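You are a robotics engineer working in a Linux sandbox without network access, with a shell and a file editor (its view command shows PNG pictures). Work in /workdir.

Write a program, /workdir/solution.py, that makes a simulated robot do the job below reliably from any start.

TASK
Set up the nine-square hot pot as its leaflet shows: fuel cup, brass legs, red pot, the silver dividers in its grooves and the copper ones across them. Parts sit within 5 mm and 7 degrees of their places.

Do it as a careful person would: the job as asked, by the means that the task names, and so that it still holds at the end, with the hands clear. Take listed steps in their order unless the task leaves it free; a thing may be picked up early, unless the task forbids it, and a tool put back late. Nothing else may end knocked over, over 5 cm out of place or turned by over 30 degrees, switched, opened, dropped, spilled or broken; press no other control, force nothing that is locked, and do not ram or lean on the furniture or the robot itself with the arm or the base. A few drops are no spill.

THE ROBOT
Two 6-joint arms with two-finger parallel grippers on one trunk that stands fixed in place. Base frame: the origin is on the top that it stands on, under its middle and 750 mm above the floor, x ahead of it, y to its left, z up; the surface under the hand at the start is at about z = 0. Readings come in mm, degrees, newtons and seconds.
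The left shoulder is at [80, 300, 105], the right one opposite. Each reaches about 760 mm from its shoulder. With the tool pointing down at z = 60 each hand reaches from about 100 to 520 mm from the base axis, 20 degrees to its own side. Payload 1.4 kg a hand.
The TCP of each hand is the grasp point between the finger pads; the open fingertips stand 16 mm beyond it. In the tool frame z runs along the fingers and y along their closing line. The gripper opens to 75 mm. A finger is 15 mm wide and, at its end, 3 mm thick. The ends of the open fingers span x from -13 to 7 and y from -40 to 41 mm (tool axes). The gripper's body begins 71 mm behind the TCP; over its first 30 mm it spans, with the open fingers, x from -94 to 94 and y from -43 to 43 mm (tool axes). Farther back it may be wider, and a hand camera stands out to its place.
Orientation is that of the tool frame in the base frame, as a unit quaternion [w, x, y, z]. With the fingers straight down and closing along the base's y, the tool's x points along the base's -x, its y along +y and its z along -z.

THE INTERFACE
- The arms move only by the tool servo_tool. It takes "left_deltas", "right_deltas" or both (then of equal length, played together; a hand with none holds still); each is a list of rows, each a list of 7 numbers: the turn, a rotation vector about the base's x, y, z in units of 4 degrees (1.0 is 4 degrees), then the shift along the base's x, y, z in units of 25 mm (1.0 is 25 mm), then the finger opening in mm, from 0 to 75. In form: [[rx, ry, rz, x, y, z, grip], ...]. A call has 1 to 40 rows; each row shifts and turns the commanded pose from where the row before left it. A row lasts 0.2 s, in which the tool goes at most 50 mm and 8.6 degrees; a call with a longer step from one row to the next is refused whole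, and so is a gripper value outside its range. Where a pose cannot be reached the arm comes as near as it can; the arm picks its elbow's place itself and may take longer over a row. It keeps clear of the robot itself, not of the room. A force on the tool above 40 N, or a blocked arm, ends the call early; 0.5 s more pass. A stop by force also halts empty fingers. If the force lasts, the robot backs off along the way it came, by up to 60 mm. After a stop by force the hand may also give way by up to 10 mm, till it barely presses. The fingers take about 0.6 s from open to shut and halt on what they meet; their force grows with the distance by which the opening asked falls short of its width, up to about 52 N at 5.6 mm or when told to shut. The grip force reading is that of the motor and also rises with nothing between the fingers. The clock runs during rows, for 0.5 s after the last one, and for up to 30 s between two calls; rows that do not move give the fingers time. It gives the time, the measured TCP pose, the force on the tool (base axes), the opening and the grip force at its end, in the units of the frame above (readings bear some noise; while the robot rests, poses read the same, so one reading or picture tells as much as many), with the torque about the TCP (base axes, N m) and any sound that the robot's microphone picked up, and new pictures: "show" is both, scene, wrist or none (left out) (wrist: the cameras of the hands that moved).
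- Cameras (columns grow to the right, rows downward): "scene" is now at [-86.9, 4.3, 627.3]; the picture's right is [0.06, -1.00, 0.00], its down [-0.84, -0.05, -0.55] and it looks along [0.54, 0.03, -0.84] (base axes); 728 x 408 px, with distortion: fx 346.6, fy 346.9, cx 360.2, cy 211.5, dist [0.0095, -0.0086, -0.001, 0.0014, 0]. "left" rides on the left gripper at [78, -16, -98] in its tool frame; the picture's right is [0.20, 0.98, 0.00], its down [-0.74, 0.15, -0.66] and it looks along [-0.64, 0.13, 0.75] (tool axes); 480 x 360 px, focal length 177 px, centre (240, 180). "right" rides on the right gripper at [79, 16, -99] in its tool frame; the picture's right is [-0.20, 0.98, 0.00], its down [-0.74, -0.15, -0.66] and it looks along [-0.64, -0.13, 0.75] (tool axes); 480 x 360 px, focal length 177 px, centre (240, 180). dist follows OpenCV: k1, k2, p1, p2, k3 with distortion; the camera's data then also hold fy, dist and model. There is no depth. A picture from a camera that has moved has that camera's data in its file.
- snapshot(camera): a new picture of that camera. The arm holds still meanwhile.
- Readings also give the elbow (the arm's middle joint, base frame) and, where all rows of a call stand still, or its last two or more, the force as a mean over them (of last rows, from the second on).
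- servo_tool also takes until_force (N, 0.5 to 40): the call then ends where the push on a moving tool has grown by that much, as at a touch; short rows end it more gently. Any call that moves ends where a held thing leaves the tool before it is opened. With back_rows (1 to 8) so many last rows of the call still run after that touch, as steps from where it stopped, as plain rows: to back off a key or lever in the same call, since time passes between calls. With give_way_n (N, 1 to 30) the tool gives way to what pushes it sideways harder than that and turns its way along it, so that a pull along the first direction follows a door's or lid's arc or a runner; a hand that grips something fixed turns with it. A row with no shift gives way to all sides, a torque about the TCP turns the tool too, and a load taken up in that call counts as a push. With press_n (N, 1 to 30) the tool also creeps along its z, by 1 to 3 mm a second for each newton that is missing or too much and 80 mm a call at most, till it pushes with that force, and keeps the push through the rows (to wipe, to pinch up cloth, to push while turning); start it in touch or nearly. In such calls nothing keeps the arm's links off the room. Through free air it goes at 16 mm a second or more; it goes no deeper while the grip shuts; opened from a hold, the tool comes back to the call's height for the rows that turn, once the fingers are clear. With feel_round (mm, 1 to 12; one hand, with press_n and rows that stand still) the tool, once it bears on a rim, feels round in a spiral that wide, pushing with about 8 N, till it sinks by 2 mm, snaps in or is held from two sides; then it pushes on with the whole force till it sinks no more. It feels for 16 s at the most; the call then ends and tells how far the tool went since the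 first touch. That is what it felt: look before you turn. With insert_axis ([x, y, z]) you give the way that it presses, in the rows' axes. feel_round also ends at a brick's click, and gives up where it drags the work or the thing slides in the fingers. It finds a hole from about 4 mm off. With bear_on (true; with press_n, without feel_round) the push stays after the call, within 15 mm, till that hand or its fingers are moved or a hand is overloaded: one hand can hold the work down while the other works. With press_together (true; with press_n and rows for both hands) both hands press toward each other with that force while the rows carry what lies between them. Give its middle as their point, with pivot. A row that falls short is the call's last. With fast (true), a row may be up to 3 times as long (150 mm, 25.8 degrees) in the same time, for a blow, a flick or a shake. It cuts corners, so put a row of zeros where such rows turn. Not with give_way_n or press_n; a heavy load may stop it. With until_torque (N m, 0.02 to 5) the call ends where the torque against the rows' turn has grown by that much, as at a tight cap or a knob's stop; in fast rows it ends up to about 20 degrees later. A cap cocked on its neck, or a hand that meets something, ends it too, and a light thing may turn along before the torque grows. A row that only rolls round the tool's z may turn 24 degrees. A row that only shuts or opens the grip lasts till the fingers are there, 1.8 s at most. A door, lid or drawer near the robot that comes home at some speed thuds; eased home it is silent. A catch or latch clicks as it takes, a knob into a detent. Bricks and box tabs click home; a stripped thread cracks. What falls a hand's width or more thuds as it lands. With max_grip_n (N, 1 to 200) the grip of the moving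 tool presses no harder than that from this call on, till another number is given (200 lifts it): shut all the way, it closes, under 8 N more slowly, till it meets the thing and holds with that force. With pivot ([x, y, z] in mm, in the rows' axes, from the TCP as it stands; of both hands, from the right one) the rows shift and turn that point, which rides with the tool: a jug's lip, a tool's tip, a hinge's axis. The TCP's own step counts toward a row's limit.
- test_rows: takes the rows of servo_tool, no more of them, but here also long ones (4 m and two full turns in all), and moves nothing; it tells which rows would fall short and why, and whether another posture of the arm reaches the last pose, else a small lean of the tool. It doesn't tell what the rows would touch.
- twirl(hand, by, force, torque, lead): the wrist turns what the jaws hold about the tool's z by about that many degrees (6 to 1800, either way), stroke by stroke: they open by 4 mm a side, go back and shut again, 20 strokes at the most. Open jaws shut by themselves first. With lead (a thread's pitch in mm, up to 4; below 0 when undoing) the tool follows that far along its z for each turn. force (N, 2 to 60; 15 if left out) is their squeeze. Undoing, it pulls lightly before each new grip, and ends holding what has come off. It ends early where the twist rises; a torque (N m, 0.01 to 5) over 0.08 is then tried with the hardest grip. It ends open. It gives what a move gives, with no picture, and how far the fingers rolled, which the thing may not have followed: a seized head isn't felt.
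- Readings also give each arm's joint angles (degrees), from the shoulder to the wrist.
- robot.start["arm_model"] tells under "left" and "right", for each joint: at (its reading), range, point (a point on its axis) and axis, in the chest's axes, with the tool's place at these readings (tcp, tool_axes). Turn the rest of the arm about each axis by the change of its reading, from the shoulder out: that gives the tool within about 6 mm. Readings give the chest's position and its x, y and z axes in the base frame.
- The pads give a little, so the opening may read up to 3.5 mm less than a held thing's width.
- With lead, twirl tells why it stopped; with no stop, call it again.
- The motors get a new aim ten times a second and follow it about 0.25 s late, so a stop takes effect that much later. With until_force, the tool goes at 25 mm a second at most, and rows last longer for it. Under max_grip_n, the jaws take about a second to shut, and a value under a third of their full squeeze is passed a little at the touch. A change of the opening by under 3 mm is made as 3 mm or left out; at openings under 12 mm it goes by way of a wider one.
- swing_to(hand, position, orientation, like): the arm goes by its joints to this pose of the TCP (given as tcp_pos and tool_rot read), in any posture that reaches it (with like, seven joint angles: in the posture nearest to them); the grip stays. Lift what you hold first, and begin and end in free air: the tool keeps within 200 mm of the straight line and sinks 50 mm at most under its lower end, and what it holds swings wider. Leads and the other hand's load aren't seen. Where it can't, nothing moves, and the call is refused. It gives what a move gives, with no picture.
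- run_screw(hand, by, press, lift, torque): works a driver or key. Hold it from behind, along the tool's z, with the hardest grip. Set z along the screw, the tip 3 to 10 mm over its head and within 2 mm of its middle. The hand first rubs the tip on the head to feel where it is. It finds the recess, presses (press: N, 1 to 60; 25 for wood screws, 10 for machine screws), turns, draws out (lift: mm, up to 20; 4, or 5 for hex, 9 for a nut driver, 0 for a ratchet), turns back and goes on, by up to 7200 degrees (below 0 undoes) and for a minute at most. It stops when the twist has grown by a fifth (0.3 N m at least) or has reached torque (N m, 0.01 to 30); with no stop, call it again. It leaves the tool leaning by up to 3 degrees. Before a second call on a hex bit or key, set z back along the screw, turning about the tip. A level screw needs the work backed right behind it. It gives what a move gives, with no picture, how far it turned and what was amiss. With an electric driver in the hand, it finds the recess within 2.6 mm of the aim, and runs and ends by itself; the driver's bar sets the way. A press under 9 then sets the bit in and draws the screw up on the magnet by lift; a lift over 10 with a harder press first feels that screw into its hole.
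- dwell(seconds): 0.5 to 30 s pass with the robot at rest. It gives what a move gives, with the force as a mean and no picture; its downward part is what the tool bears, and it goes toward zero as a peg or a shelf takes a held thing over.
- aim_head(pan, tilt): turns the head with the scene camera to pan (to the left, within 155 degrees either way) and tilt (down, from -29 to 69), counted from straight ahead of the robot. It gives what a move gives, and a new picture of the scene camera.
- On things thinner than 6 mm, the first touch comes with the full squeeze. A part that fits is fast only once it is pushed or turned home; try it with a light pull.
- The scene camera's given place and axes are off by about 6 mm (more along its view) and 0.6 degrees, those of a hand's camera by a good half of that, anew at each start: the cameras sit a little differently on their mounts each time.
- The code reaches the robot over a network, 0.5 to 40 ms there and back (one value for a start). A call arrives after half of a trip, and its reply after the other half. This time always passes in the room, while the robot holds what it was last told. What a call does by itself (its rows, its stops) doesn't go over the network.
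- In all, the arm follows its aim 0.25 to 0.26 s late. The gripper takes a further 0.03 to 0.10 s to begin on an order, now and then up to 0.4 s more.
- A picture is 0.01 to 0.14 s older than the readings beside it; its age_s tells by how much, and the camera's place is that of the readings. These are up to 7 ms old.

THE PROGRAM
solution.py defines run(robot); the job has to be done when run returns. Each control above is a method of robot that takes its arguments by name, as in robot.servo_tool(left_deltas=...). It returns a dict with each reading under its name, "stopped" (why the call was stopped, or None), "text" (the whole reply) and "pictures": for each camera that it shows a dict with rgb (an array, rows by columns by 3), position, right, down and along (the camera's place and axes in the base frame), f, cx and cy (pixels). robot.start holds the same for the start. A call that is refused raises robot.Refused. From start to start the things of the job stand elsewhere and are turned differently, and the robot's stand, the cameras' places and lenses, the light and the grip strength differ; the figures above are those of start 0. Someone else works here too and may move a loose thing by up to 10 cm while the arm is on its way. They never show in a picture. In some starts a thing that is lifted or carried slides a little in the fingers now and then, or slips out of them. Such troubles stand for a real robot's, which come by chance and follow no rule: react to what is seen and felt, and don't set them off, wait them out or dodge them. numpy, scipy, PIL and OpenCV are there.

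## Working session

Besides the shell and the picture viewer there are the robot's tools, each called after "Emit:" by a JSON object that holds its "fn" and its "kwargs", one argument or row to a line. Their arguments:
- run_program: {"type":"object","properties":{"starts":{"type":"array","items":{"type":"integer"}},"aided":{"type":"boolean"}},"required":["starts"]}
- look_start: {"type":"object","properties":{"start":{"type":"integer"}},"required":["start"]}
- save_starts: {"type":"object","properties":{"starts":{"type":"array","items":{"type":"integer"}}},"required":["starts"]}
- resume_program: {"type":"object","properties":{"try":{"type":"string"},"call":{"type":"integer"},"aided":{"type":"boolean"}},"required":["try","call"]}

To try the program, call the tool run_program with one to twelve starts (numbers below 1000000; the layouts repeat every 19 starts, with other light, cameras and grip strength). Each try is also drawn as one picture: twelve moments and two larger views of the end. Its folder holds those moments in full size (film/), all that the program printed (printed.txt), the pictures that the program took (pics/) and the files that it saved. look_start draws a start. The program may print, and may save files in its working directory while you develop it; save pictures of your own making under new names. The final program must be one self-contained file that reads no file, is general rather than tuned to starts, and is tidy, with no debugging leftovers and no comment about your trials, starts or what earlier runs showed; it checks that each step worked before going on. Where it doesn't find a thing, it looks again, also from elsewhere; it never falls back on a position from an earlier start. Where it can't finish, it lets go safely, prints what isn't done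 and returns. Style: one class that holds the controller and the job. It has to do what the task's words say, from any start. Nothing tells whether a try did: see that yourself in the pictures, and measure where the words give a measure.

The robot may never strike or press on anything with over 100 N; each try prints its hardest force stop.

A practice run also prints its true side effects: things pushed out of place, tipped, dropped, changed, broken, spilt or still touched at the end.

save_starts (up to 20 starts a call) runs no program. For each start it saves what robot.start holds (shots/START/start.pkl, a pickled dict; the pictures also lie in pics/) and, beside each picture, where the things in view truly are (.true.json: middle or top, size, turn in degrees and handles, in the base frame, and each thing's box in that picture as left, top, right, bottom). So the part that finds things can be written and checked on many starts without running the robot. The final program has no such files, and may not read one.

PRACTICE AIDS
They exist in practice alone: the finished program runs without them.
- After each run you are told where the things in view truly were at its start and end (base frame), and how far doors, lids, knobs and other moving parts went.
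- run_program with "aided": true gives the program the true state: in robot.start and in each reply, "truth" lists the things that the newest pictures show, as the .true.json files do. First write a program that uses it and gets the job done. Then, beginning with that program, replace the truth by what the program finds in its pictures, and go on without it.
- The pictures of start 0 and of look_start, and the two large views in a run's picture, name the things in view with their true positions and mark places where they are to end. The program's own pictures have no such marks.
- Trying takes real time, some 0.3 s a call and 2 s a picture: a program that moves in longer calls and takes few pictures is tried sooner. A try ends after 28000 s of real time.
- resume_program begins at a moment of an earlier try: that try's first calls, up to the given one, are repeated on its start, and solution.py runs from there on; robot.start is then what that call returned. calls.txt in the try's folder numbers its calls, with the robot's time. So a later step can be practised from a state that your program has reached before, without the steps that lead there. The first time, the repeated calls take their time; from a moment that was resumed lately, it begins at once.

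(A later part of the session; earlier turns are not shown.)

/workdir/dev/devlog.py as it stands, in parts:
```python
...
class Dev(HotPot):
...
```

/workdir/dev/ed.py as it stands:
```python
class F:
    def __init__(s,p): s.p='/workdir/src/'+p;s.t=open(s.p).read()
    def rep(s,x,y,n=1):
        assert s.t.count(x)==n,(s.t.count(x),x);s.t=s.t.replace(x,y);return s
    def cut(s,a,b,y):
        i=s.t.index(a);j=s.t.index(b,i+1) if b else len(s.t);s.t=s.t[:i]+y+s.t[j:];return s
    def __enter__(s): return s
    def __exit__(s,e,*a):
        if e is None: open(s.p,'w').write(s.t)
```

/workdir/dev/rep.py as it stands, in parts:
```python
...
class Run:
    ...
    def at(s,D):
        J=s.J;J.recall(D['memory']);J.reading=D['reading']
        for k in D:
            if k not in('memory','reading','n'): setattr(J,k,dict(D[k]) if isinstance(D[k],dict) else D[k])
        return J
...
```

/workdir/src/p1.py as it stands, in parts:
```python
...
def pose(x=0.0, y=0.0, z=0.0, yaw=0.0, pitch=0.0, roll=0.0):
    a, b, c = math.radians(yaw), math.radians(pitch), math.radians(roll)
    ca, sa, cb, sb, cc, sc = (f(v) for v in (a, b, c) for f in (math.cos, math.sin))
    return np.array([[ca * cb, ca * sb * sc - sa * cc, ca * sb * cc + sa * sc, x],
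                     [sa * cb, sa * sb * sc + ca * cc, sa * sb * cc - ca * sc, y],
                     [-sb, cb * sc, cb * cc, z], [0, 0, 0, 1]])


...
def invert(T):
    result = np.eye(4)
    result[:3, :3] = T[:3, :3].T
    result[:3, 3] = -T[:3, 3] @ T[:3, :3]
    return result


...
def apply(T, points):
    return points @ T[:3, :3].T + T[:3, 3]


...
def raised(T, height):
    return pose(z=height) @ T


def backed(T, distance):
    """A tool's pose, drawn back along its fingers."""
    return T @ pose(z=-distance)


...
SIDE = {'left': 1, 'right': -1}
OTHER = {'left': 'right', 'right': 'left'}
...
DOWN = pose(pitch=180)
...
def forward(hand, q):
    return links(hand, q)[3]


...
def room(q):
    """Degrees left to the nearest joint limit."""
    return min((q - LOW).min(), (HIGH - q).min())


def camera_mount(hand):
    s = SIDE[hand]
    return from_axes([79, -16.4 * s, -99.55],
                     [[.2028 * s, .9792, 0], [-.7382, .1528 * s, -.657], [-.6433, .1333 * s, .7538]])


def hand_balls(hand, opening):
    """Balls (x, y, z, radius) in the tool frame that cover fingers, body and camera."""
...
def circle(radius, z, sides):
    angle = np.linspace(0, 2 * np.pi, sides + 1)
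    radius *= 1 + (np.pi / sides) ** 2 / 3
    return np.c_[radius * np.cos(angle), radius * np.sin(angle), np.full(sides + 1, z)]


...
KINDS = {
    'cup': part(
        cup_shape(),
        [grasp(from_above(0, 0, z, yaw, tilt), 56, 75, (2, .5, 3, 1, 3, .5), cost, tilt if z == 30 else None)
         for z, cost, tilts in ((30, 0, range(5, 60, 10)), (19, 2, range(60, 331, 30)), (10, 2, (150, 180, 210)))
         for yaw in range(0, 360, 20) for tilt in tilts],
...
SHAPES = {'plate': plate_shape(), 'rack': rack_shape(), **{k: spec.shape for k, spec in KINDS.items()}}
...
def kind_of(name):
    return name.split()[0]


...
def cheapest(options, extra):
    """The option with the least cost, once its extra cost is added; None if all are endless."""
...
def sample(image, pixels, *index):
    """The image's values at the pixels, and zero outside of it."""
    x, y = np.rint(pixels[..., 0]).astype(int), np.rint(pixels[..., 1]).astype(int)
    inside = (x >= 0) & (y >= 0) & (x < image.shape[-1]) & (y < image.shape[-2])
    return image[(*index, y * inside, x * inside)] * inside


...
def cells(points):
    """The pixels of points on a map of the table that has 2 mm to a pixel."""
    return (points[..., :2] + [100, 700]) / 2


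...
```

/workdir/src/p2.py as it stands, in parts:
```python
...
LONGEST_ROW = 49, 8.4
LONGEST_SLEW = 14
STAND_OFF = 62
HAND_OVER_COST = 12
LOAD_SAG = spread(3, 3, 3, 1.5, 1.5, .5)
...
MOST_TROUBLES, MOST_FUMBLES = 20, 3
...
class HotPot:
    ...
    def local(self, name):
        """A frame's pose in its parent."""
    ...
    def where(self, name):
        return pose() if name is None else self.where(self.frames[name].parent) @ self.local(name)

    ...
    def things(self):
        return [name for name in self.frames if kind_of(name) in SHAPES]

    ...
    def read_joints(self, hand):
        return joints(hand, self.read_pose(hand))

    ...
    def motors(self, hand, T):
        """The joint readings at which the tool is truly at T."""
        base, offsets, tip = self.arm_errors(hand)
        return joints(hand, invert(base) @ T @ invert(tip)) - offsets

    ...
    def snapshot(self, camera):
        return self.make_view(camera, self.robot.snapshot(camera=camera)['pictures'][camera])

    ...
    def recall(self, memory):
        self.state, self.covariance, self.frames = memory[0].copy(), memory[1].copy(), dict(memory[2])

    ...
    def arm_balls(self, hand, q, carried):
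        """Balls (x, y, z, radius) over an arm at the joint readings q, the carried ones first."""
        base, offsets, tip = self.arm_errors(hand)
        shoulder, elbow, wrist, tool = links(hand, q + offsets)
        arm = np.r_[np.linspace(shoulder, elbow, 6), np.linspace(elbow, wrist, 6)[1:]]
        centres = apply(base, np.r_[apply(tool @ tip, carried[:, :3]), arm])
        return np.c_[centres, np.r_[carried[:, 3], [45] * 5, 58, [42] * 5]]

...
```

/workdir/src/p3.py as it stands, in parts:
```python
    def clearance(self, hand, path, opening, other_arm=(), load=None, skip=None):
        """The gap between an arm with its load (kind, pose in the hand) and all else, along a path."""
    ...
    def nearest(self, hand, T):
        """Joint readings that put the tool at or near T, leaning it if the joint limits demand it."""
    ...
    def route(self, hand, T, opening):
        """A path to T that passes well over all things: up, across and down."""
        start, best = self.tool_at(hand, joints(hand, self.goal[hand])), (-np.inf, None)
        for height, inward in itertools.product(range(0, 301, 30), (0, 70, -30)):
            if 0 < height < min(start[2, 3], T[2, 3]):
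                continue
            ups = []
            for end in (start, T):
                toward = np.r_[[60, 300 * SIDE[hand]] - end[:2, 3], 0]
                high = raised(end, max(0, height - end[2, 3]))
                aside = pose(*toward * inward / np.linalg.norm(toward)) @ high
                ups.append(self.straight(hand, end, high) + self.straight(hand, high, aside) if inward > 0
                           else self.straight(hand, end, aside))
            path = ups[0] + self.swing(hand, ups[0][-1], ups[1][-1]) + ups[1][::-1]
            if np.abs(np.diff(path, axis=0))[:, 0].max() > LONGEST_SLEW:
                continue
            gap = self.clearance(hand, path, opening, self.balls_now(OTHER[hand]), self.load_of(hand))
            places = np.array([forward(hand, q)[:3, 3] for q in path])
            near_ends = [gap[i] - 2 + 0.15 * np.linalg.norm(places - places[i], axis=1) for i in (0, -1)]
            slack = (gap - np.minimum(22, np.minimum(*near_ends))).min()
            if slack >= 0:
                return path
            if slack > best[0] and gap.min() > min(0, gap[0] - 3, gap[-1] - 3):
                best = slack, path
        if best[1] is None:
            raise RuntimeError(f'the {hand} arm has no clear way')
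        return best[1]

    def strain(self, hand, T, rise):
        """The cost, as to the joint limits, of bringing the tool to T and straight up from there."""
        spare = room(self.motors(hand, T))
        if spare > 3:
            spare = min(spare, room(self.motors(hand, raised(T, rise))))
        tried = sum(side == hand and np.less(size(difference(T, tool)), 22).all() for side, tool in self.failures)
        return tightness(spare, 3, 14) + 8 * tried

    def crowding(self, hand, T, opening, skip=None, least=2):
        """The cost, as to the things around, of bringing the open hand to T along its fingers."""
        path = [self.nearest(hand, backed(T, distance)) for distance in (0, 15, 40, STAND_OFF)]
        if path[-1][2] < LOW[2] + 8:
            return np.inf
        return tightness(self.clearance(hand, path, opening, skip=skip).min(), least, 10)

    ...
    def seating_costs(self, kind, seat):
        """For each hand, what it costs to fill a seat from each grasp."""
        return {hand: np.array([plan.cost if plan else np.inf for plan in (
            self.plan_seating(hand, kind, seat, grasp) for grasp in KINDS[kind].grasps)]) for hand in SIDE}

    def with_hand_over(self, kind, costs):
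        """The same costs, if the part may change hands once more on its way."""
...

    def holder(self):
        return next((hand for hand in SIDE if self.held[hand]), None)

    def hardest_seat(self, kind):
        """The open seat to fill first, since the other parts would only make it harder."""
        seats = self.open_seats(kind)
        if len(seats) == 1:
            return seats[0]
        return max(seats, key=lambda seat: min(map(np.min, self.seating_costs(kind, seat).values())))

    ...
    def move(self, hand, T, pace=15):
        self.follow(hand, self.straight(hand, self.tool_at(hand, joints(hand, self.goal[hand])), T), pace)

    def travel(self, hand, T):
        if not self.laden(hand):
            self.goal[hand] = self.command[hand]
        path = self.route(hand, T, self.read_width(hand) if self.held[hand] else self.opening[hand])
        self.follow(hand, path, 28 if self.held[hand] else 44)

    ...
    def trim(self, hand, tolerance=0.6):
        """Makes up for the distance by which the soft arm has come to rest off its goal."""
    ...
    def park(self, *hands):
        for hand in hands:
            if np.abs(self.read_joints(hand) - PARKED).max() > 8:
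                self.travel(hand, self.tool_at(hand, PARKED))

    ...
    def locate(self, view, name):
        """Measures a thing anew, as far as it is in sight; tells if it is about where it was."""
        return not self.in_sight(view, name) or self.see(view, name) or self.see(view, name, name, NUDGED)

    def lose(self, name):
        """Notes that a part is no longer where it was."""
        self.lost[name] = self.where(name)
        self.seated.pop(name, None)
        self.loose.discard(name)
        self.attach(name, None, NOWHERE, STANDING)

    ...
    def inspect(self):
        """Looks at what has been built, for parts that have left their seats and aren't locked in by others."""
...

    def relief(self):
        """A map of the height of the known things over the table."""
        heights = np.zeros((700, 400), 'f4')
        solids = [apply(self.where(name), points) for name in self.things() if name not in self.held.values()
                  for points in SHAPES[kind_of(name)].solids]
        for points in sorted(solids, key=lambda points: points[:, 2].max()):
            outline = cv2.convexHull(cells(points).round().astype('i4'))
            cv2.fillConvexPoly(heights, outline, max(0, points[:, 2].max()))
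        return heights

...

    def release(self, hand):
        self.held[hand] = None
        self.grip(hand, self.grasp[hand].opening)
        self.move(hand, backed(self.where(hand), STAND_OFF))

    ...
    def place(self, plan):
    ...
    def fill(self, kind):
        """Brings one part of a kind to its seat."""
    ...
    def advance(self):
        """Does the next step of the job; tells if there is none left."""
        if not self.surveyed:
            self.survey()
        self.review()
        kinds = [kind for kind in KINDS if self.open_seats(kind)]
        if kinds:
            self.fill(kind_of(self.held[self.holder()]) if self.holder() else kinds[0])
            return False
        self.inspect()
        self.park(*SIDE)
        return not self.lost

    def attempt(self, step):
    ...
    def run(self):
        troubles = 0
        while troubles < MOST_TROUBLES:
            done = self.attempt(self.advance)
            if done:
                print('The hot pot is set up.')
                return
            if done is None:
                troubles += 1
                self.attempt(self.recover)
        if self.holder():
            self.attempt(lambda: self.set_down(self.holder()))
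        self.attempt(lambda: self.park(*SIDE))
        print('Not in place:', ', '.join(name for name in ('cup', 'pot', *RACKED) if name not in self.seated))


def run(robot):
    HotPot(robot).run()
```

```bash
cd /workdir && cat > dev/t28.py <<'E'
import sys,time; sys.path.insert(0,'/workdir/dev')
from rep import *
S=pickle.load(open('/workdir/dev/stuck.pkl','rb'))
def worst(J,h,T,o):
    B=J.arm_balls(h,J.nearest(h,T),hand_balls(h,o));out=[]
    for n in J.things():
        m=SHAPES[kind_of(n)];p=apply(invert(J.where(n)),B[:,:3]);d=(np.tensordot(p,m.planes[...,:3],(1,2))+m.planes[...,3]).max(2).min(1)-B[:,3]
        out.append((round(d.min(),1),n,int(d.argmin())))
    return sorted(out)[:3]
for d,D in S.items():
    R=Run(d);J=R.at(D);kind=kind_of(list(J.loose)[0]);spec=KINDS[kind];seat=J.hardest_seat(kind)
    C=J.seating_costs(kind,seat);print(d,seat,{h:(c<99).sum() for h,c in C.items()});C2=J.with_hand_over(kind,C);C3=J.with_hand_over(kind,C2)
    for name in [n for n in J.things() if kind_of(n)==kind and n not in J.seated]:
        out=[];print('  ',name,J.where(name)[:3,3],J.where(name)[2,:3].round(2).tolist())
        for h in SIDE:
            for i,g in enumerate(spec.grasps):
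                T=J.where(name)@g.pose
                if T[2,2]>-.2 or room(J.motors(h,T))<3: continue
                path=[J.nearest(h,backed(T,x)) for x in (0,15,40,STAND_OFF)]
                gap=J.clearance(h,path,g.width+7)
                out.append((gap.min(),h,g.width,g.pose[:3,3].round().tolist(),round(math.degrees(math.acos(-T[2,2]))),round(float(J.strain(h,T,spec.sunk+25)),1),[round(float(c[h][i]),1) for c in (C,C2,C3)],T))
        out.sort(key=lambda o:-o[0])
        for o in out[:5]: print('     %.1f'%o[0],*o[1:-1],[(float(a),b,c) for a,b,c in worst(J,o[1],o[-1],o[2]+7)])
E
python dev/t28.py
```

```text
015_start1002 1 {'left': np.int64(86), 'right': np.int64(70)}
   silver 2 [ 273.5 -184.7   23.2] [-0.0, -1.0, 0.0]
     -3.7 right 52 [-52.0, -19.0, 26.0] 12 0.0 [inf, 12.2, 12.2] [(-3.7, 'copper 1', 12), (3.5, 'silver 2', 3), (5.4, 'rack', 2)]
     -3.8 right 52 [-60.0, -18.0, 26.0] 0 0.0 [inf, 12.6, 12.6] [(-3.8, 'copper 1', 13), (3.5, 'silver 2', 1), (5.2, 'rack', 3)]
     -3.9 right 52 [-52.0, -18.0, 26.0] 0 2.2 [inf, 12.1, 12.1] [(-3.9, 'copper 1', 12), (3.5, 'silver 2', 0), (5.1, 'rack', 0)]
     -3.9 right 52 [-60.0, -19.0, 26.0] 12 0.0 [inf, 13.1, 13.1] [(-3.9, 'copper 1', 15), (3.5, 'silver 2', 3), (5.4, 'rack', 3)]
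     -4.6 right 52 [-52.0, -20.0, 26.0] 25 0.0 [inf, 12.4, 12.4] [(-4.6, 'copper 1', 12), (3.5, 'silver 2', 2), (6.3, 'rack', 2)]
015_start1003 3 {'left': np.int64(7), 'right': np.int64(41)}
   leg 1 [235.6   3.7  24.9] [0.74, 0.56, 0.38]
     1.6 right 7 [29.0, -0.0, 62.0] 46 inf [inf, inf, 26.2] [(1.6, 'cup', 2), (3.5, 'leg 1', 12), (8.9, 'leg 3', 17)]
     1.4 right 7 [22.0, 0.0, 65.0] 56 inf [inf, inf, 26.2] [(1.4, 'cup', 1), (3.4, 'leg 2', 23), (3.5, 'leg 1', 9)]
     0.5 left 7 [27.0, -0.0, 60.0] 36 inf [inf, inf, 26.2] [(0.5, 'leg 2', 20), (1.3, 'cup', 0), (3.5, 'leg 1', 2)]
     -0.4 right 7 [30.0, -0.0, 63.0] 56 3.0 [inf, inf, 26.2] [(-0.4, 'cup', 14), (1.3, 'plate', 38), (3.5, 'leg 1', 4)]
     -0.5 left 7 [25.0, 0.0, 60.0] 52 0.0 [inf, inf, 26.2] [(-0.5, 'leg 4', 40), (1.2, 'cup', 0), (3.5, 'leg 1', 10)]
015_start1005 1 {'left': np.int64(19), 'right': np.int64(21)}
   leg 1 [ 408.1 -184.7    9.9] [-0.25, 0.08, 0.96]
     -6.6 right 7 [-13.0, -0.0, 66.0] 16 2.0 [inf, inf, 26.2] [(-6.6, 'leg 3', 6), (-2.3, 'leg 2', 8), (3.5, 'leg 1', 4)]
     -6.6 right 7 [-20.0, 0.0, 63.0] 5 0.4 [inf, inf, 26.2] [(-6.6, 'leg 3', 7), (-6.1, 'leg 2', 15), (3.5, 'leg 1', 2)]
     -6.7 right 7 [-13.0, -0.0, 67.0] 31 inf [inf, inf, 26.2] [(-6.7, 'leg 3', 6), (-3.4, 'leg 2', 14), (3.5, 'leg 1', 3)]
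     -6.7 right 7 [-12.0, -0.0, 65.0] 5 0.0 [inf, inf, 26.2] [(-6.7, 'leg 3', 4), (-3.0, 'leg 2', 10), (3.5, 'leg 1', 2)]
     -6.8 right 7 [-20.0, 0.0, 64.0] 15 0.0 [inf, inf, 26.2] [(-6.8, 'leg 3', 7), (-2.7, 'leg 2', 9), (3.5, 'leg 1', 5)]
   leg 2 [ 346.5 -173.8   19.4] [0.04, -0.5, 0.87]
     -5.2 left 7 [-18.0, 0.0, 61.0] 67 0.0 [inf, inf, 26.2] [(-5.2, 'leg 3', 6), (3.5, 'leg 2', 3), (4.6, 'leg 1', 6)]
     -6.4 left 7 [-2.0, 0.0, 55.0] 67 0.0 [inf, inf, 26.3] [(-6.4, 'leg 3', 10), (-3.7, 'leg 1', 14), (3.5, 'leg 2', 4)]
     -6.5 left 7 [-2.0, 0.0, 55.0] 62 0.0 [inf, inf, 26.3] [(-6.5, 'leg 3', 10), (-3.6, 'leg 1', 14), (3.5, 'leg 2', 5)]
     -6.7 left 7 [-3.0, 0.0, 55.0] 58 inf [inf, inf, 26.4] [(-6.7, 'leg 3', 10), (-2.7, 'leg 1', 14), (3.5, 'leg 2', 3)]
     -7.4 left 7 [-3.0, 0.0, 43.0] 58 3.8 [inf, inf, 27.0] [(-5.3, 'leg 1', 14), (-4.7, 'leg 3', 14), (3.5, 'leg 2', 17)]
   leg 3 [ 392.7 -186.6    7.9] [-0.0, -0.0, 1.0]
     -6.5 left 7 [-19.0, 0.0, 61.0] 45 0.0 [inf, inf, 26.2] [(-6.5, 'leg 2', 9), (-6.2, 'leg 1', 6), (3.5, 'leg 3', 7)]
     -6.6 right 7 [-13.0, -0.0, 62.0] 30 0.0 [inf, inf, 26.2] [(-6.6, 'leg 2', 8), (-6.5, 'leg 1', 5), (3.5, 'leg 3', 1)]
     -7.2 left 7 [-18.0, 0.0, 61.0] 60 0.0 [inf, inf, 26.2] [(-7.2, 'leg 2', 13), (-6.0, 'leg 1', 6), (3.5, 'leg 3', 2)]
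     -7.2 right 7 [-13.0, -0.0, 61.0] 45 0.0 [inf, inf, 26.2] [(-7.0, 'leg 2', 12), (-6.4, 'leg 1', 9), (3.5, 'leg 3', 0)]
     -7.3 right 7 [29.0, -0.0, 61.0] 45 0.0 [inf, inf, 26.2] [(-7.3, 'leg 1', 5), (-5.3, 'leg 2', 10), (3.5, 'leg 3', 0)]
015_start1006 0 {'left': np.int64(66), 'right': np.int64(0)}
   silver 2 [ 332.5 -231.8   24.6] [-0.01, -1.0, -0.04]
     -1.9 right 52 [-52.0, -19.0, 26.0] 12 0.0 [inf, 12.3, 12.3] [(-1.9, 'copper 1', 12), (3.5, 'silver 2', 3), (4.6, 'rack', 3)]
     -1.9 right 52 [-60.0, -19.0, 26.0] 13 0.0 [inf, 13.2, 13.2] [(-1.9, 'copper 1', 13), (3.5, 'silver 2', 2), (4.6, 'rack', 2)]
     -2.0 right 52 [-60.0, -18.0, 26.0] 2 0.0 [inf, 12.7, 12.7] [(-2.0, 'copper 1', 13), (3.5, 'silver 2', 2), (4.3, 'rack', 2)]
     -2.0 right 52 [-52.0, -18.0, 26.0] 2 0.0 [inf, 12.2, 12.2] [(-2.0, 'copper 1', 12), (3.5, 'silver 2', 2), (4.3, 'rack', 1)]
     -2.2 right 52 [4.0, -19.0, 26.0] 12 0.0 [inf, 16.8, 16.8] [(-2.2, 'copper 1', 12), (3.5, 'silver 2', 2), (4.2, 'rack', 3)]
```

```bash
cd /workdir && cat > /tmp/e.py <<'E'
import sys; sys.path.insert(0,'/workdir/dev')
from ed import F
with F('p3.py') as f:
    f.rep('''            if np.abs(np.diff(path, axis=0))[:, 0].max() > LONGEST_SLEW:
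                continue
''','')
    f.rep('''np.minimum(22, np.minimum(*near_ends))).min()
''','''np.minimum(22, np.minimum(*near_ends))).min() - 25 * cramped(path)
''')
with F('p2.py') as f:
    f.rep('''LONGEST_SLEW = 14
''','')
with F('p1.py') as f:
    f.rep('''def camera_mount(hand):''','''def cramped(path):
    """Whether a path of joint angles passes so near the shoulder that the arm whips round or folds up."""
    azimuth, pitch = np.transpose(path)[:2]
    return np.abs(np.diff(azimuth)).max() > 14 or pitch.min() < min(-55, pitch[0] - 3, pitch[-1] - 3)


def camera_mount(hand):''')
E
python /tmp/e.py && python dev/t27.py none; cat dev/simall.sh; sed -n 1,60p dev/sim.py
```

```text
[  1.  -33.9  87.9  17.4  65.8 -80.6] [ 43.5  17.6 138.   85.5  78.8 -68.2]
cd /workdir/dev; (python sim.py 0 1 2 3 4 5 6 7 8 9 > /tmp/o1 2>&1 &  python sim.py 10 11 12 13 14 15 16 17 18 > /tmp/o2 2>&1; wait); cat /tmp/o1 /tmp/o2
# kinematic dry run of the planner with perfect vision
import sys,pickle,time,os
os.environ['OMP_NUM_THREADS']='1';os.environ['OPENBLAS_NUM_THREADS']='1'
exec(compile(''.join(open(f'/workdir/src/p{i}.py').read() for i in (1,2,3)),'sol','exec'))
sys.path.insert(0,'/workdir/dev')
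import lay
from scipy.spatial.transform import Rotation as Rot
np.set_printoptions(precision=1,suppress=True,linewidth=170)
class Fake:
    Refused=KeyError
    def __init__(s,n):
        s.start=pickle.load(open(f'/workdir/shots/{n}/start.pkl','rb'));s.calls=0;s.rows=0;s.J=None;s.w={h:75 for h in SIDE};s.minroom=99;s.width={}
    def servo_tool(s,left_deltas=None,right_deltas=None,**k):
        d=dict(s.start,text='',stopped=None);s.calls+=1
        for h,rows in(('left',left_deltas),('right',right_deltas)):
            for r in rows or []:
                assert np.linalg.norm(r[:3])*4<8.6 and np.linalg.norm(r[3:6])<2,r
                s.T[h]=displaced(s.T[h],np.r_[25*np.array(r[3:6]),np.radians(4*np.array(r[:3]))]);s.rows+=1;s.w[h]=r[6];s.minroom=min(s.minroom,room(joints(h,s.T[h])))
            d[h+'_tcp_pos']=s.T[h][:3,3];q=Rot.from_matrix(s.T[h][:3,:3]).as_quat();d[h+'_tool_rot']=q[[3,0,1,2]];d[h+'_gripper_width']=s.w[h] or s.width[h]
        return d
    def dwell(s,**k): return s.servo_tool()
def desc(G):
    p=G@pose(-4);return f'({p[0,3]:.0f},{p[2,3]:.0f},t{-np.degrees(np.arctan2(G[2,0],-G[2,2])):.0f})'
class Dry(HotPot):
    def snapshot(s,c): s.pics+=1;return 1
    def aim_head(s,*a): pass
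    def see(s,*a,**k): return True
    def in_sight(s,*a): return True
    def locate(s,*a,**k): return True
    def review(s,*a,**k):
        for h in SIDE: s.park(h)
    def check_mount(s,h): pass
    def sits(s,*a): return True
    def inspect(s,*a): pass
    def search(s,v,name): s.attach(name,None,s.Y[name],STANDING);return True
    def route(s,h,T,o):
        try: p=super().route(h,T,o)
        except RuntimeError:
            print(' [NOWAY',h,s.held,s.where(h)[:3,3],s.read_joints(h),T[:3,3],s.motors(h,T),']',end='');s.fail=(h,T,o);raise
        B=s.balls_now(OTHER[h]);g=s.clearance(h,p,o,B,s.load_of(h));s.gaps.append(g.min())
        if g.min()<4:
            i=g.argmin();why=[n for n in s.things() if s.clearance(h,p[i:i+1],o,B,s.load_of(h),skip=n)[0]>g[i]+.01]
            print(f' [gap {g.min():.0f} at {i}/{len(g)} {h} {s.held[h]} {why} {forward(h,p[i])[:3,3]} {p[i]}]',end='')
        return p
    def take(s,p):
        s.robot.width[p.hand]=p.grasp.width
        print(f' {">" if s.holder() else p.name[:3]+":"}{p.hand[0]}{p.cost:.0f}{desc(p.grasp.pose) if VERB or p.name[:3] in ("sil","cop") else ""}',end='',flush=True);super().take(p)
VERB=0
def go(n,Y=None):
    R=Fake(n);J=Dry(R);R.T={h:J.read_pose(h) for h in SIDE};J.Y=Y or lay.layout(n);J.pics=0;J.gaps=[];t=time.time();print(n,end='')
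    try: J.run()
    except RuntimeError as e: print(' FAIL',e,end='')
    print(f' | calls {R.calls} rows {R.rows} pics {J.pics} gap {min(J.gaps):.1f} room {R.minroom:.1f} {time.time()-t:.0f}s');return J
if __name__=='__main__':
    for n in map(int,sys.argv[1:]): go(n)
```

```bash
cd /workdir && cat > /tmp/e.py <<'E'
import sys; sys.path.insert(0,'/workdir/dev')
from ed import F
with F('p3.py') as f:
    f.rep('''    def holder(self):''','''    def plan_shove(self, name):
        """The best spot for a fingertip on a fallen part, and the way to drag it into the open; or None."""
        T, (spots, normals) = self.where(name), KINDS[kind_of(name)].wrapping
        points, heights = apply(T, spots), cv2.dilate(self.relief(skip=name), np.ones((3, 3)))
        near = cv2.blur(heights, (25, 25))
        options = []
        for way in circle(SHOVE, 0, 16)[1:]:
            blocked = sum(np.maximum(sample(ground, cells(points + share * way)) - points[:, 2], 0).mean()
                          for ground, share in ((heights, 0.3), (heights, 0.6), (heights, 1), (near, 1)))
            options += [Record(hand=hand, way=way, tool=backed(pose(*spot, yaw=yaw) @ DOWN, FINGERTIP),
                               cost=5 * blocked + np.linalg.norm((spot - points.mean(0))[:2]) / 8 - spot[2] / 8)
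                        for spot in points[normals @ T[2, :3] > 0.3] for hand in SIDE for yaw in range(0, 360, 45)]
        return cheapest(options, lambda plan: sum(
            self.strain(plan.hand, tool, 30) + self.crowding(plan.hand, tool, 0, skip=name, least=-2)
            for tool in (plan.tool, pose(*plan.way) @ plan.tool)))

    def holder(self):''')
    f.rep('''    def relief(self):
        """A map of the height of the known things over the table."""
        heights = np.zeros((700, 400), 'f4')
        solids = [apply(self.where(name), points) for name in self.things() if name not in self.held.values()
''','''    def relief(self, skip=None):
        """A map of the height of the known things over the table."""
        heights = np.zeros((700, 400), 'f4')
        solids = [apply(self.where(name), points) for name in self.things() if name not in (skip, *self.held.values())
''')
    f.rep('''    def release(self, hand):''','''    def shove(self, name):
        """Drags a fallen part that can't be grasped as it lies, and lets it be looked for anew."""
        self.fumbles = 0
        plan = self.plan = self.plan_shove(name)
        if not plan:
            raise RuntimeError(f'no hand can reach the {name}')
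        hand, spot = plan.hand, invert(self.where(name)) @ plan.tool
        self.park(OTHER[hand])
        self.opening[hand] = 0
        self.travel(hand, raised(plan.tool, STAND_OFF))
        self.locate(self.snapshot(hand), name)
        T = self.where(name) @ spot
        self.move(hand, raised(T, 12))
        self.trim(hand, 0.8)
        self.lose(name)
        self.move(hand, raised(T, -6), 3)
        self.move(hand, pose(*plan.way) @ raised(T, -6), 3)
        self.move(hand, pose(*plan.way) @ raised(T, STAND_OFF))
        self.plan = None

    def release(self, hand):''')
    f.rep('''        if kinds:
            self.fill(kind_of(self.held[self.holder()]) if self.holder() else kinds[0])
            return False
        self.inspect()
        self.park(*SIDE)
        return not self.lost
''','''        if self.holder():
            self.fill(kind_of(self.held[self.holder()]))
        elif self.loose and self.fumbles >= MOST_FUMBLES:
            self.shove(max(self.loose, key=lambda name: self.where(name)[2, 3]))
        elif kinds:
            self.fill(kinds[0])
        else:
            self.inspect()
            self.park(*SIDE)
        return not kinds and not self.lost
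''')
with F('p2.py') as f:
    f.rep('''STAND_OFF = 62
''','''STAND_OFF, FINGERTIP, SHOVE = 62, 13, 40
''')
E
python /tmp/e.py; cat dev/mk.py; cat > dev/mkres.py <<'E'
# builds a dev solution that resumes with the logged state: mkres.py RUN n [python statements on J]
import sys,base64,zlib; sys.path.insert(0,'/workdir/dev')
from rep import *
R=Run(sys.argv[1]);n=int(sys.argv[2])
E=[e for e in R.log if e['kind'] in('hardest_seat','plan_taking','take','review','recover') and e['before']['n']==n];print([e['kind'] for e in E])
D=E[-1]['before'];D={k:v for k,v in D.items() if k not in('reading','n')}
open('/workdir/dev/x_res.py','w').write(f'''
import base64, zlib
_run = Dev.run
def _resume(J):
    D = pickle.loads(zlib.decompress(base64.b64decode({base64.b64encode(zlib.compress(pickle.dumps(D)))!r})))
    J.recall(D.pop('memory')); J.__dict__.update(D); J.surveyed = True
    {sys.argv[3] if sys.argv[3:] else ""}
    _run(J)
Dev.run = _resume
''')
os.system('cd /workdir; python dev/mk.py dev dev/x_res.py')
E
for d in 1002 1003 1005 1006; do echo $d; grep -v "^     " runs/015_start$d/trace.txt | grep -m1 -B6 "no hand" | cut -c1-120; done
```

```text
import sys
t=''.join(open(f'/workdir/src/p{i}.py').read() for i in (1,2,3))
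if 'dev' in sys.argv:
    t+="\nTRACED='survey inspect find take place line_up lower recover review hunt lose release set_down'.split()\n"+open('/workdir/dev/devlog.py').read()
    for a in sys.argv[2:]: t+='\n'+open(a).read()
open('/workdir/solution.py','w').write(t)
compile(t,'solution.py','exec');print(len(t.splitlines()),'lines')
1002
1003
1005
1006
```

```bash
cd /workdir && sed -i "s/release set_down'/release set_down shove'/" dev/mk.py; for d in 1002 1003 1005 1006; do echo $d; grep -v "^     " runs/015_start$d/trace.txt | grep -n -E "DROP|found| ! |recover" | head -24 | cut -c1-130; done; cat > dev/t29.py <<'E'
import sys,time; sys.path.insert(0,'/workdir/dev')
from rep import *
S=pickle.load(open('/workdir/dev/stuck.pkl','rb'))
for d,D in S.items():
    R=Run(d);J=R.at(D);name=max(J.loose,key=lambda n:J.where(n)[2,3]);t=time.time()
    p=J.plan_shove(name);print(d,D['n'],name,apply(J.where(name),SHAPES[kind_of(name)].centre),p and (p.hand,p.way,p.tool[:3,3],p.tool[:3,0],p.cost),'%.0fs'%(time.time()-t), 'rack',J.where('rack')[:3,3],J.where('rack')[:3,1],'plate',J.where('plate')[:3,3])
E
python dev/t29.py
```

```text
1002
18:!! DROP leg 4 [ 238. -136.   93.]
19:#99 ! place: a part has slipped out
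20:#99 t=199 recover
24:!! found leg 4 at [ 241. -136.   69.] tilt 1 true [243.0, -134.0, 68.0] tilt 0  cpu 61
52:!! DROP silver 2 [ 269. -183.  176.]
53:#238 ! place: a part has slipped out
54:#238 t=510 recover
58:!! found silver 2 at [ 249. -180.   24.] tilt 90 true [249.0, -178.0, 24.0] tilt 90  cpu 89
62:#260 ! take: the right arm stopped short: out of reach
63:#260 t=653 recover
67:!! found silver 2 at [ 248. -180.   23.] tilt 90 true [248.0, -178.0, 24.0] tilt 90  cpu 82
77:#312 t=850 recover
81:!! found silver 2 at [ 248. -179.   24.] tilt 90 true [248.0, -178.0, 24.0] tilt 90  cpu 88
83:#323 t=968 recover
87:!! found silver 2 at [ 248. -179.   24.] tilt 89 true [248.0, -178.0, 24.0] tilt 90  cpu 84
89:#334 t=1084 recover
93:!! found silver 2 at [ 248. -179.   24.] tilt 90 true [248.0, -178.0, 24.0] tilt 90  cpu 88
95:#345 t=1202 recover
99:!! found silver 2 at [ 248. -179.   23.] tilt 90 true [248.0, -178.0, 24.0] tilt 90  cpu 88
101:#356 t=1320 recover
105:!! found silver 2 at [ 248. -179.   24.] tilt 89 true [248.0, -178.0, 24.0] tilt 90  cpu 86
107:#367 t=1436 recover
111:!! found silver 2 at [ 248. -179.   23.] tilt 89 true [248.0, -178.0, 24.0] tilt 90  cpu 89
113:#378 t=1556 recover
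1003
20:!! DROP leg 1 [246.  10.  93.]
21:#110 ! place: a part has slipped out
22:#110 t=214 recover
26:!! found leg 1 at [262. -29.  45.] tilt 68 true [261.0, -28.0, 46.0] tilt 68  cpu 60
31:#134 ! place: the right arm stopped short: stopped in row 30 (right hand): the held thing left the tool; the commanded pose is 
32:#134 t=331 recover
36:!! found leg 4 at [ 289. -180.   29.] tilt 77 true [288.0, -179.0, 30.0] tilt 78  cpu 61
40:#156 ! take: the right arm stopped short: stopped in row 9 (right hand): the held thing left the tool; the commanded pose is no
41:#156 t=435 recover
45:!! found leg 4 at [ 277. -181.   29.] tilt 77 true [276.0, -180.0, 30.0] tilt 78  cpu 64
63:#264 t=698 recover
67:!! found leg 1 at [262. -29.  45.] tilt 68 true [261.0, -28.0, 46.0] tilt 68  cpu 60
69:#275 t=788 recover
73:!! found leg 1 at [262. -29.  45.] tilt 67 true [261.0, -28.0, 46.0] tilt 68  cpu 62
75:#286 t=878 recover
79:!! found leg 1 at [262. -29.  45.] tilt 67 true [261.0, -28.0, 46.0] tilt 68  cpu 64
81:#297 t=972 recover
85:!! found leg 1 at [262. -29.  45.] tilt 68 true [261.0, -28.0, 46.0] tilt 68  cpu 60
87:#308 t=1061 recover
91:!! found leg 1 at [262. -29.  46.] tilt 68 true [261.0, -28.0, 46.0] tilt 68  cpu 62
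93:#319 t=1152 recover
97:!! found leg 1 at [261. -29.  46.] tilt 68 true [261.0, -28.0, 46.0] tilt 68  cpu 64
99:#330 t=1245 recover
103:!! found leg 1 at [262. -29.  45.] tilt 67 true [261.0, -28.0, 46.0] tilt 68  cpu 62
1005
6:!! DROP cup [297.  52.  62.]
7:#46 ! place: a part has slipped out
8:#46 t=107 recover
12:!! found cup at [298.  39.  39.] tilt 19 true [298.0, 37.0, 39.0] tilt 20  cpu 67
22:!! DROP leg 2 [ 377. -188.  123.]
23:#97 ! place: a part has slipped out
24:#97 t=286 recover
28:!! found leg 2 at [ 383. -184.   66.] tilt 39 true [381.0, -186.0, 66.0] tilt 39  cpu 59
32:#123 ! take: the leg 2 is not between the fingers
33:#123 t=400 recover
36:!! found leg 2 at [ 378. -198.   64.] tilt 30 true [375.0, -203.0, 63.0] tilt 31  cpu 64
46:!! DROP leg 1 [ 343. -173.   57.]
47:#185 ! take: a part has slipped out
48:#185 t=594 recover
52:!! found leg 1 at [ 366. -178.   63.] tilt 28 true [366.0, -181.0, 60.0] tilt 31  cpu 59
54:#197 t=678 recover
59:!! found leg 2 at [ 369. -178.   60.] tilt 30 true [366.0, -181.0, 60.0] tilt 31  cpu 60
61:!! found leg 1 at [ 406. -203.   55.] tilt 14 true [394.0, -205.0, 55.0] tilt 14  cpu 91
63:#218 t=878 recover
68:!! found leg 2 at [ 369. -178.   59.] tilt 30 true [366.0, -181.0, 60.0] tilt 31  cpu 60
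70:!! found leg 1 at [ 405. -203.   55.] tilt 13 true [394.0, -205.0, 55.0] tilt 14  cpu 61
72:#237 t=1045 recover
77:!! found leg 2 at [ 369. -178.   59.] tilt 30 true [366.0, -181.0, 60.0] tilt 31  cpu 63
79:!! found leg 1 at [ 404. -201.   54.] tilt 16 true [394.0, -205.0, 55.0] tilt 14  cpu 63
1006
18:!! DROP leg 4 [ 474. -270.   79.]
19:#103 ! place: a part has slipped out
20:#103 t=193 recover
24:!! found leg 4 at [ 472. -270.   54.] tilt 0 true [473.0, -262.0, 54.0] tilt 0  cpu 60
40:!! DROP leg 3 [355. -70.  63.]
41:#190 ! place: a part has slipped out
42:#190 t=409 recover
46:!! found leg 3 at [ 375. -126.   41.] tilt 44 true [374.0, -120.0, 40.0] tilt 45  cpu 63
62:!! DROP silver 2 [ 345. -230.  152.]
63:#272 ! take: a part has slipped out
64:#272 t=624 recover
68:!! found silver 2 at [ 306. -235.   23.] tilt 100 true [307.0, -228.0, 24.0] tilt 90  cpu 82
78:#331 t=827 recover
82:!! found silver 2 at [ 307. -235.   24.] tilt 92 true [307.0, -228.0, 24.0] tilt 90  cpu 85
84:#342 t=940 recover
88:!! found silver 2 at [ 307. -235.   23.] tilt 93 true [307.0, -228.0, 24.0] tilt 90  cpu 85
90:#353 t=1056 recover
94:!! found silver 2 at [ 307. -235.   24.] tilt 93 true [307.0, -228.0, 24.0] tilt 90  cpu 84
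96:#364 t=1168 recover
100:!! found silver 2 at [ 307. -235.   24.] tilt 93 true [307.0, -228.0, 24.0] tilt 90  cpu 88
102:#375 t=1284 recover
106:!! found silver 2 at [ 307. -235.   24.] tilt 93 true [307.0, -228.0, 24.0] tilt 90  cpu 84
108:#386 t=1399 recover
112:!! found silver 2 at [ 307. -235.   24.] tilt 93 true [307.0, -228.0, 24.0] tilt 90  cpu 89
015_start1002 477 silver 2 [ 248.  -179.4   23.4] ('right', array([-37.4, -15.5,   0. ]), array([ 253. , -180.4,   37.8]), array([ 0.7, -0.7, -0. ]), np.float64(3.3821435241484137)) 5s rack [ 302.5 -231.8   -0.2] [ 1.  -0.2  0. ] plate [223.7  34.1   0.1]
015_start1003 429 leg 1 [261.6 -28.7  45.2] ('right', array([-15.5,  37.4,   0. ]), array([275.6, -32.9,  82. ]), array([-0.7,  0.7, -0. ]), np.float64(15.328310710707239)) 1s rack [ 374.7 -295.7    0. ] [ 1. -0.  0.] plate [297.9 -28.6  -0.1]
015_start1005 465 leg 2 [ 369.1 -177.7   59.5] ('right', array([ 0. , 40.5,  0. ]), array([ 369.6, -176.4,   80.3]), array([ 0.7, -0.7, -0. ]), np.float64(-7.221172492190338)) 1s rack [ 296.4 -233.1   -0.1] [ 1. -0. -0.] plate [240.4  44.2   0.1]
015_start1006 496 silver 2 [ 306.7 -234.9   23.5] ('right', array([-40.5,   0. ,   0. ]), array([ 311.7, -234.3,   38.2]), array([-0., -1., -0.]), np.float64(3.079356862427184)) 8s rack [ 373.8 -239.4   -0.2] [1.  0.1 0. ] plate [282.8  27.1   0.2]
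```

```bash
cd /workdir && python dev/mkres.py 015_start1002 312 && sed -n '310,314p' runs/015_start1002/calls.txt | cut -c1-150
```

```text
2048 lines
['recover']
310 845.0 s snapshot
311 849.5 s servo_tool
312 849.5 s snapshot
313 864.6 s dwell
314 864.6 s snapshot
```

Emit:
{"fn": "resume_program", "kwargs": {
  "try": "015_start1002",
  "call": 312,
  "aided": true
}}

```text
start 1002: the program ran to its end; ended at 1121 s after 150 calls; force stops 0; side effects: none; picture: runs/017_start1002/film.png
truly, at the start (base frame, mm): cast iron stove plate middle [226.0, 35.0, 14.0], turned -160.0 degrees; fuel cup middle [472.0, 119.0, 19.0], turned 60.0 degrees; brass stove leg middle [348.0, -284.0, 54.0], turned -99.0 degrees; brass stove leg middle [362.0, -193.0, 54.0], turned -99.0 degrees; brass stove leg middle [390.0, -290.0, 54.0], turned -99.0 degrees; brass stove leg middle [405.0, -200.0, 54.0], turned -99.0 degrees; red hot pot middle [344.0, 296.0, 32.0], turned 1.0 degrees; silver divider middle [212.0, -215.0, 34.0], turned -99.0 degrees; silver divider middle [246.0, -221.0, 34.0], turned -99.0 degrees; copper divider middle [281.0, -226.0, 34.0], turned -99.0 degrees; copper divider middle [316.0, -232.0, 34.0], turned -99.0 degrees; blue drying rack middle [305.0, -230.0, 11.0], turned -99.0 degrees; end board middle [294.0, -445.0, 24.0], turned -90.0 degrees; square dish middle [387.0, 478.0, 14.0], turned -84.0 degrees; grooved side board middle [390.0, -495.0, 29.0], turned -90.0 degrees; grooved side board middle [342.0, -495.0, 29.0], turned -90.0 degrees
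truly, at the end (base frame, mm): cast iron stove plate middle [226.0, 35.0, 14.0], turned -160.0 degrees; brass stove leg middle [259.0, 105.0, 58.0], turned 65.0 degrees; brass stove leg middle [193.0, -35.0, 58.0], turned -116.0 degrees; brass stove leg middle [156.0, 68.0, 58.0], turned 154.0 degrees; red hot pot middle [225.0, 35.0, 120.0], turned -70.0 degrees; silver divider middle [256.0, 47.0, 118.0], turned -70.0 degrees; silver divider middle [194.0, 25.0, 118.0], turned 110.0 degrees; copper divider middle [236.0, 5.0, 118.0], turned -160.0 degrees; copper divider middle [214.0, 67.0, 118.0], turned -160.0 degrees; end board middle [294.0, -445.0, 24.0], turned -90.0 degrees; grooved side board middle [342.0, -495.0, 29.0], turned -90.0 degrees; end board middle [294.0, -545.0, 24.0], turned -90.0 degrees; small triangular dish middle [257.0, 492.0, 14.0], turned -170.0 degrees; green drying rack middle [342.0, -495.0, 1.0], turned -90.0 degrees; grooved side board middle [390.0, -495.0, 29.0], turned -90.0 degrees; ribbed drain board middle [177.0, -500.0, -1.0], turned -86.0 degrees
Trouble: the right arm has no clear way.
The hot pot is set up.
cpu 31.950480963 calls 150 t 1120.8
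```

```bash
cd /workdir && grep -v "^     " runs/017_start1002/trace.txt | head -24 | cut -c1-140; python dev/mkres.py 015_start1003 264
```

```text
#0 t=850 review
#1 t=850 take <silver 2 right>
#14 t=879 take <silver 2 left>
#14 ! take: the right arm has no clear way
#14 t=879 recover
#16 t=888 review
#18 t=892 take <silver 2 left>
#31 t=920 release right
#35 t=933 place <silver 2 left>
#36 t=938 line_up <silver 2 left>
#42 t=943 lower <silver 2 left>
#53 t=961 release left
#56 t=965 review
#58 t=971 take <copper 2 right>
#70 t=992 place <copper 2 right>
#71 t=998 line_up <copper 2 right>
#85 t=1012 lower <copper 2 right>
#99 t=1034 release right
#102 t=1038 review
#104 t=1044 take <copper 1 right>
#117 t=1064 place <copper 1 right>
#118 t=1071 line_up <copper 1 right>
#129 t=1082 lower <copper 1 right>
#142 t=1103 release right
2048 lines
['recover']
```

Emit:
{"fn": "resume_program", "kwargs": {
  "try": "015_start1003",
  "call": 264,
  "aided": true
}}

```text
start 1003: the program ran to its end; ended at 1132 s after 235 calls; force stops 0; side effects: none; picture: runs/018_start1003/film.png
truly, at the start (base frame, mm): cast iron stove plate middle [298.0, -29.0, 14.0], turned -103.0 degrees; fuel cup middle [483.0, 30.0, 19.0], turned 163.0 degrees; brass stove leg middle [426.0, -341.0, 54.0], turned -90.0 degrees; brass stove leg middle [426.0, -249.0, 54.0], turned -90.0 degrees; brass stove leg middle [469.0, -341.0, 54.0], turned -90.0 degrees; brass stove leg middle [469.0, -249.0, 54.0], turned -90.0 degrees; red hot pot middle [330.0, 259.0, 32.0], turned -5.0 degrees; silver divider middle [281.0, -295.0, 34.0], turned -90.0 degrees; silver divider middle [316.0, -295.0, 34.0], turned -90.0 degrees; copper divider middle [351.0, -295.0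, 34.0], turned -90.0 degrees; copper divider middle [386.0, -295.0, 34.0], turned -90.0 degrees; blue drying rack middle [375.0, -295.0, 11.0], turned -90.0 degrees; square dish middle [387.0, 428.0, 14.0], turned -84.0 degrees; small triangular dish middle [497.0, 480.0, 14.0], turned -82.0 degrees; small triangular dish middle [257.0, 442.0, 14.0], turned -170.0 degrees; end board middle [294.0, -495.0, 24.0], turned -90.0 degrees
truly, at the end (base frame, mm): cast iron stove plate middle [298.0, -29.0, 14.0], turned -103.0 degrees; brass stove leg middle [257.0, 37.0, 58.0], turned 122.0 degrees; brass stove leg middle [232.0, -69.0, 58.0], turned -148.0 degrees; red hot pot middle [298.0, -26.0, 120.0], turned -13.0 degrees; silver divider middle [305.0, 5.0, 118.0], turned -13.0 degrees; silver divider middle [290.0, -59.0, 118.0], turned 167.0 degrees; copper divider middle [330.0, -34.0, 118.0], turned 77.0 degrees; copper divider middle [265.0, -19.0, 118.0], turned -103.0 degrees; end board middle [294.0, -495.0, 24.0], turned -90.0 degrees; small triangular dish middle [257.0, 442.0, 14.0], turned -170.0 degrees; grooved side board middle [342.0, -545.0, 29.0], turned -90.0 degrees; end board middle [294.0, -595.0, 24.0], turned -90.0 degrees; green drying rack middle [342.0, -545.0, 1.0], turned -90.0 degrees; grooved side board middle [390.0, -545.0, 29.0], turned -90.0 degrees; ribbed drain board middle [177.0, -550.0, -1.0], turned -86.0 degrees; square dish middle [387.0, 428.0, 14.0], turned -84.0 degrees
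The hot pot is set up.
cpu 35.755348312 calls 235 t 1132.3
```

```bash
cd /workdir && cat > dev/t30.py <<'E'
import sys,time; sys.path.insert(0,'/workdir/dev')
from rep import *
R=Run('017_start1002')
E=[e for e in R.log if e['kind']=='take' and e['before']['n']==14][0];J=R.at(E['before']);p=E['a'][0]
T=p['meeting'].place@invert(J.local(p['name']));print(T[:3,3],J.motors('right',T),J.where('right')[:3,3],J.read_joints('right'),J.read_joints('left'))
cl=J.clearance
def c(h,path,*a,**k):
    g=cl(h,path,*a,**k);i=g.argmin();print('%.1f'%g.min(),i,len(g),g[[0,-1]],path[i],forward(h,path[i])[:3,3],[n for n in J.things() if cl(h,path[i:i+1],*a,skip=n)[0]>g[i]+.01],cramped(path));return g
J.clearance=c
try: J.route('right',T,52)
except RuntimeError as e: print(e)
E
python dev/t30.py; python dev/mkres.py 015_start1006 331 "J.fumbles = 3"
```

```text
[174.  -14.3 257. ] [ 85.2 -26.9 113.8  47.  108.1 -87.7] [ 239.6 -230.3   71.9] [ -1.1 -23.6 138.2  63.4  77.8  99.9] [-40.2   0.3  91.7  78.   90.1  -0.1]
-1.9 13 52 [ 5.1 41.5] [ 19.5 -19.2 122.7  77.4  87.3  99.2] [ 220.7 -188.7  117.2] ['leg 1'] False
-18.6 29 63 [ 5.1 41.5] [ 54.8 -27.5 118.9  85.5 118.9  45. ] [ 176.1 -227.6  157.1] [] False
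-2.9 17 58 [ 5.1 41.5] [ 24.4 -11.8 115.8  76.   89.2  95.2] [ 243.4 -166.   122.9] ['leg 1'] False
-3.0 14 53 [ 5.1 41.5] [ 19.5 -19.4 119.9  80.5  87.3  99.2] [ 219.3 -189.2  130.3] ['leg 1'] False
-19.2 30 64 [ 5.1 41.5] [ 55.  -31.3 118.3  85.5 118.9  45.3] [ 174.6 -228.6  166.5] [] False
-3.0 13 59 [ 5.1 41.5] [ 15.5 -15.9 121.4  74.4  81.9 110. ] [ 250.1 -180.7  118.3] ['pot'] False
-1.7 13 56 [ 5.1 41.5] [ 11.8 -22.6 120.6  82.6  81.8 108.3] [ 224.  -199.3  141.6] ['pot'] False
-19.9 33 67 [ 5.1 41.5] [ 55.2 -36.6 116.7  85.5 118.7  45.2] [ 172.8 -229.7  182.9] [] True
-1.8 20 61 [ 5.1 41.5] [ 24.4 -12.1 108.1  83.9  89.2  95.3] [ 240.2 -167.4  157.5] ['pot'] False
-4.4 11 59 [ 5.1 41.5] [  3.  -24.2 119.3  83.5  78.5 105.1] [ 234.1 -216.3  155.5] ['pot'] False
-27.6 36 70 [ 5.1 41.5] [ 52.1 -38.7 113.4  85.5 114.9  38.8] [ 171.3 -230.6  199.5] [] True
-4.3 14 64 [ 5.1 41.5] [  9.1 -17.6 114.   82.3  79.1 111. ] [ 257.2 -195.6  159.7] ['pot'] False
-2.8 8 62 [ 5.1 41.5] [ -0.8 -24.4 120.6  81.7  77.8 100.2] [ 238.3 -224.9  151.7] ['pot'] False
-21.4 39 73 [ 5.1 41.5] [ 47.8 -42.1 111.1  83.7 110.5  33.1] [ 171.6 -230.3  215.9] [] True
-3.8 9 67 [ 5.1 41.5] [  1.8 -19.8 117.3  79.8  77.9 102.8] [ 259.3 -216.8  154.1] ['pot'] False
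-3.3 8 65 [ 5.1 41.5] [ -0.8 -24.4 120.5  81.8  77.8 100.2] [ 238.3 -224.9  152.2] ['pot'] False
-7.6 42 76 [ 5.1 41.5] [ 43.  -44.8 109.2  81.4 105.7  28. ] [ 173.5 -228.7  232.4] [] True
-4.3 9 70 [ 5.1 41.5] [  1.3 -20.7 117.4  80.7  77.8 102.4] [ 255.1 -218.4  156. ] ['pot'] False
-3.6 8 68 [ 5.1 41.5] [ -0.8 -24.4 120.4  81.8  77.8 100.2] [ 238.3 -224.9  152.5] ['pot'] False
-9.0 32 79 [ 5.1 41.5] [ 159.   -46.5  119.1   85.5  108.8 -104.3] [ -32.9 -163.6  219. ] [] True
-3.6 8 72 [ 5.1 41.5] [  0.9 -21.5 118.8  80.3  77.8 101.9] [ 251.5 -219.8  152.4] ['pot'] False
-3.8 8 73 [ 5.1 41.5] [ -0.8 -24.4 120.4  81.9  77.8 100.2] [ 238.3 -224.9  152.7] ['pot'] False
-3.8 8 83 [ 5.1 41.5] [ -0.8 -24.4 120.4  81.9  77.8 100.2] [ 238.3 -224.9  152.7] ['pot'] True
-3.8 8 76 [ 5.1 41.5] [  0.7 -22.  119.   80.5  77.8 101.7] [ 249.5 -220.6  152.6] ['pot'] False
-3.9 8 79 [ 5.1 41.5] [ -0.8 -24.4 120.3  81.9  77.8 100.2] [ 238.3 -224.9  152.8] ['pot'] False
-3.9 8 89 [ 5.1 41.5] [ -0.8 -24.4 120.3  81.9  77.8 100.2] [ 238.3 -224.9  152.8] ['pot'] True
-4.0 8 81 [ 5.1 41.5] [  0.5 -22.3 119.1  80.7  77.8 101.5] [ 248.  -221.2  152.8] ['pot'] False
the right arm has no clear way
2048 lines
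['recover']
```

Emit:
{"fn": "resume_program", "kwargs": {
  "try": "015_start1006",
  "call": 331,
  "aided": true
}}

```text
start 1006: the program ran to its end; ended at 1163 s after 145 calls; force stops 0; side effects: none; picture: runs/019_start1006/film.png
truly, at the start (base frame, mm): cast iron stove plate middle [280.0, 31.0, 14.0], turned 158.0 degrees; fuel cup middle [481.0, 87.0, 19.0], turned 73.0 degrees; brass stove leg middle [431.0, -271.0, 54.0], turned -82.0 degrees; brass stove leg middle [419.0, -179.0, 54.0], turned -82.0 degrees; brass stove leg middle [473.0, -265.0, 54.0], turned -82.0 degrees; brass stove leg middle [461.0, -174.0, 54.0], turned -82.0 degrees; red hot pot middle [339.0, 317.0, 32.0], turned 2.0 degrees; silver divider middle [281.0, -244.0, 34.0], turned -82.0 degrees; silver divider middle [316.0, -239.0, 34.0], turned -82.0 degrees; copper divider middle [350.0, -235.0, 34.0], turned -82.0 degrees; copper divider middle [385.0, -230.0, 34.0], turned -82.0 degrees; blue drying rack middle [374.0, -232.0, 11.0], turned -82.0 degrees; end board middle [294.0, -445.0, 24.0], turned -90.0 degrees; square dish middle [387.0, 478.0, 14.0], turned -84.0 degrees; grooved side board middle [390.0, -495.0, 29.0], turned -90.0 degrees; grooved side board middle [342.0, -495.0, 29.0], turned -90.0 degrees
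truly, at the end (base frame, mm): cast iron stove plate middle [280.0, 31.0, 14.0], turned 158.0 degrees; brass stove leg middle [209.0, 0.0, 58.0], turned -157.0 degrees; brass stove leg middle [250.0, 101.0, 58.0], turned 113.0 degrees; red hot pot middle [279.0, 31.0, 120.0], turned -22.0 degrees; silver divider middle [266.0, 0.0, 118.0], turned -22.0 degrees; silver divider middle [291.0, 61.0, 118.0], turned 158.0 degrees; copper divider middle [308.0, 19.0, 118.0], turned -112.0 degrees; copper divider middle [248.0, 43.0, 118.0], turned -112.0 degrees; end board middle [294.0, -445.0, 24.0], turned -90.0 degrees; grooved side board middle [342.0, -495.0, 29.0], turned -90.0 degrees; small triangular dish middle [257.0, 492.0, 14.0], turned -170.0 degrees; end board middle [294.0, -545.0, 24.0], turned -90.0 degrees; green drying rack middle [342.0, -495.0, 1.0], turned -90.0 degrees; grooved side board middle [390.0, -495.0, 29.0], turned -90.0 degrees; ribbed drain board middle [177.0, -500.0, -1.0], turned -86.0 degrees; square dish middle [387.0, 478.0, 14.0], turned -84.0 degrees
!! found silver 2 at [ 277. -236.   23.] tilt 93 true [277.0, -229.0, 24.0] tilt 90  cpu 64
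The hot pot is set up.
cpu 79.225442108 calls 145 t 1163.0
```

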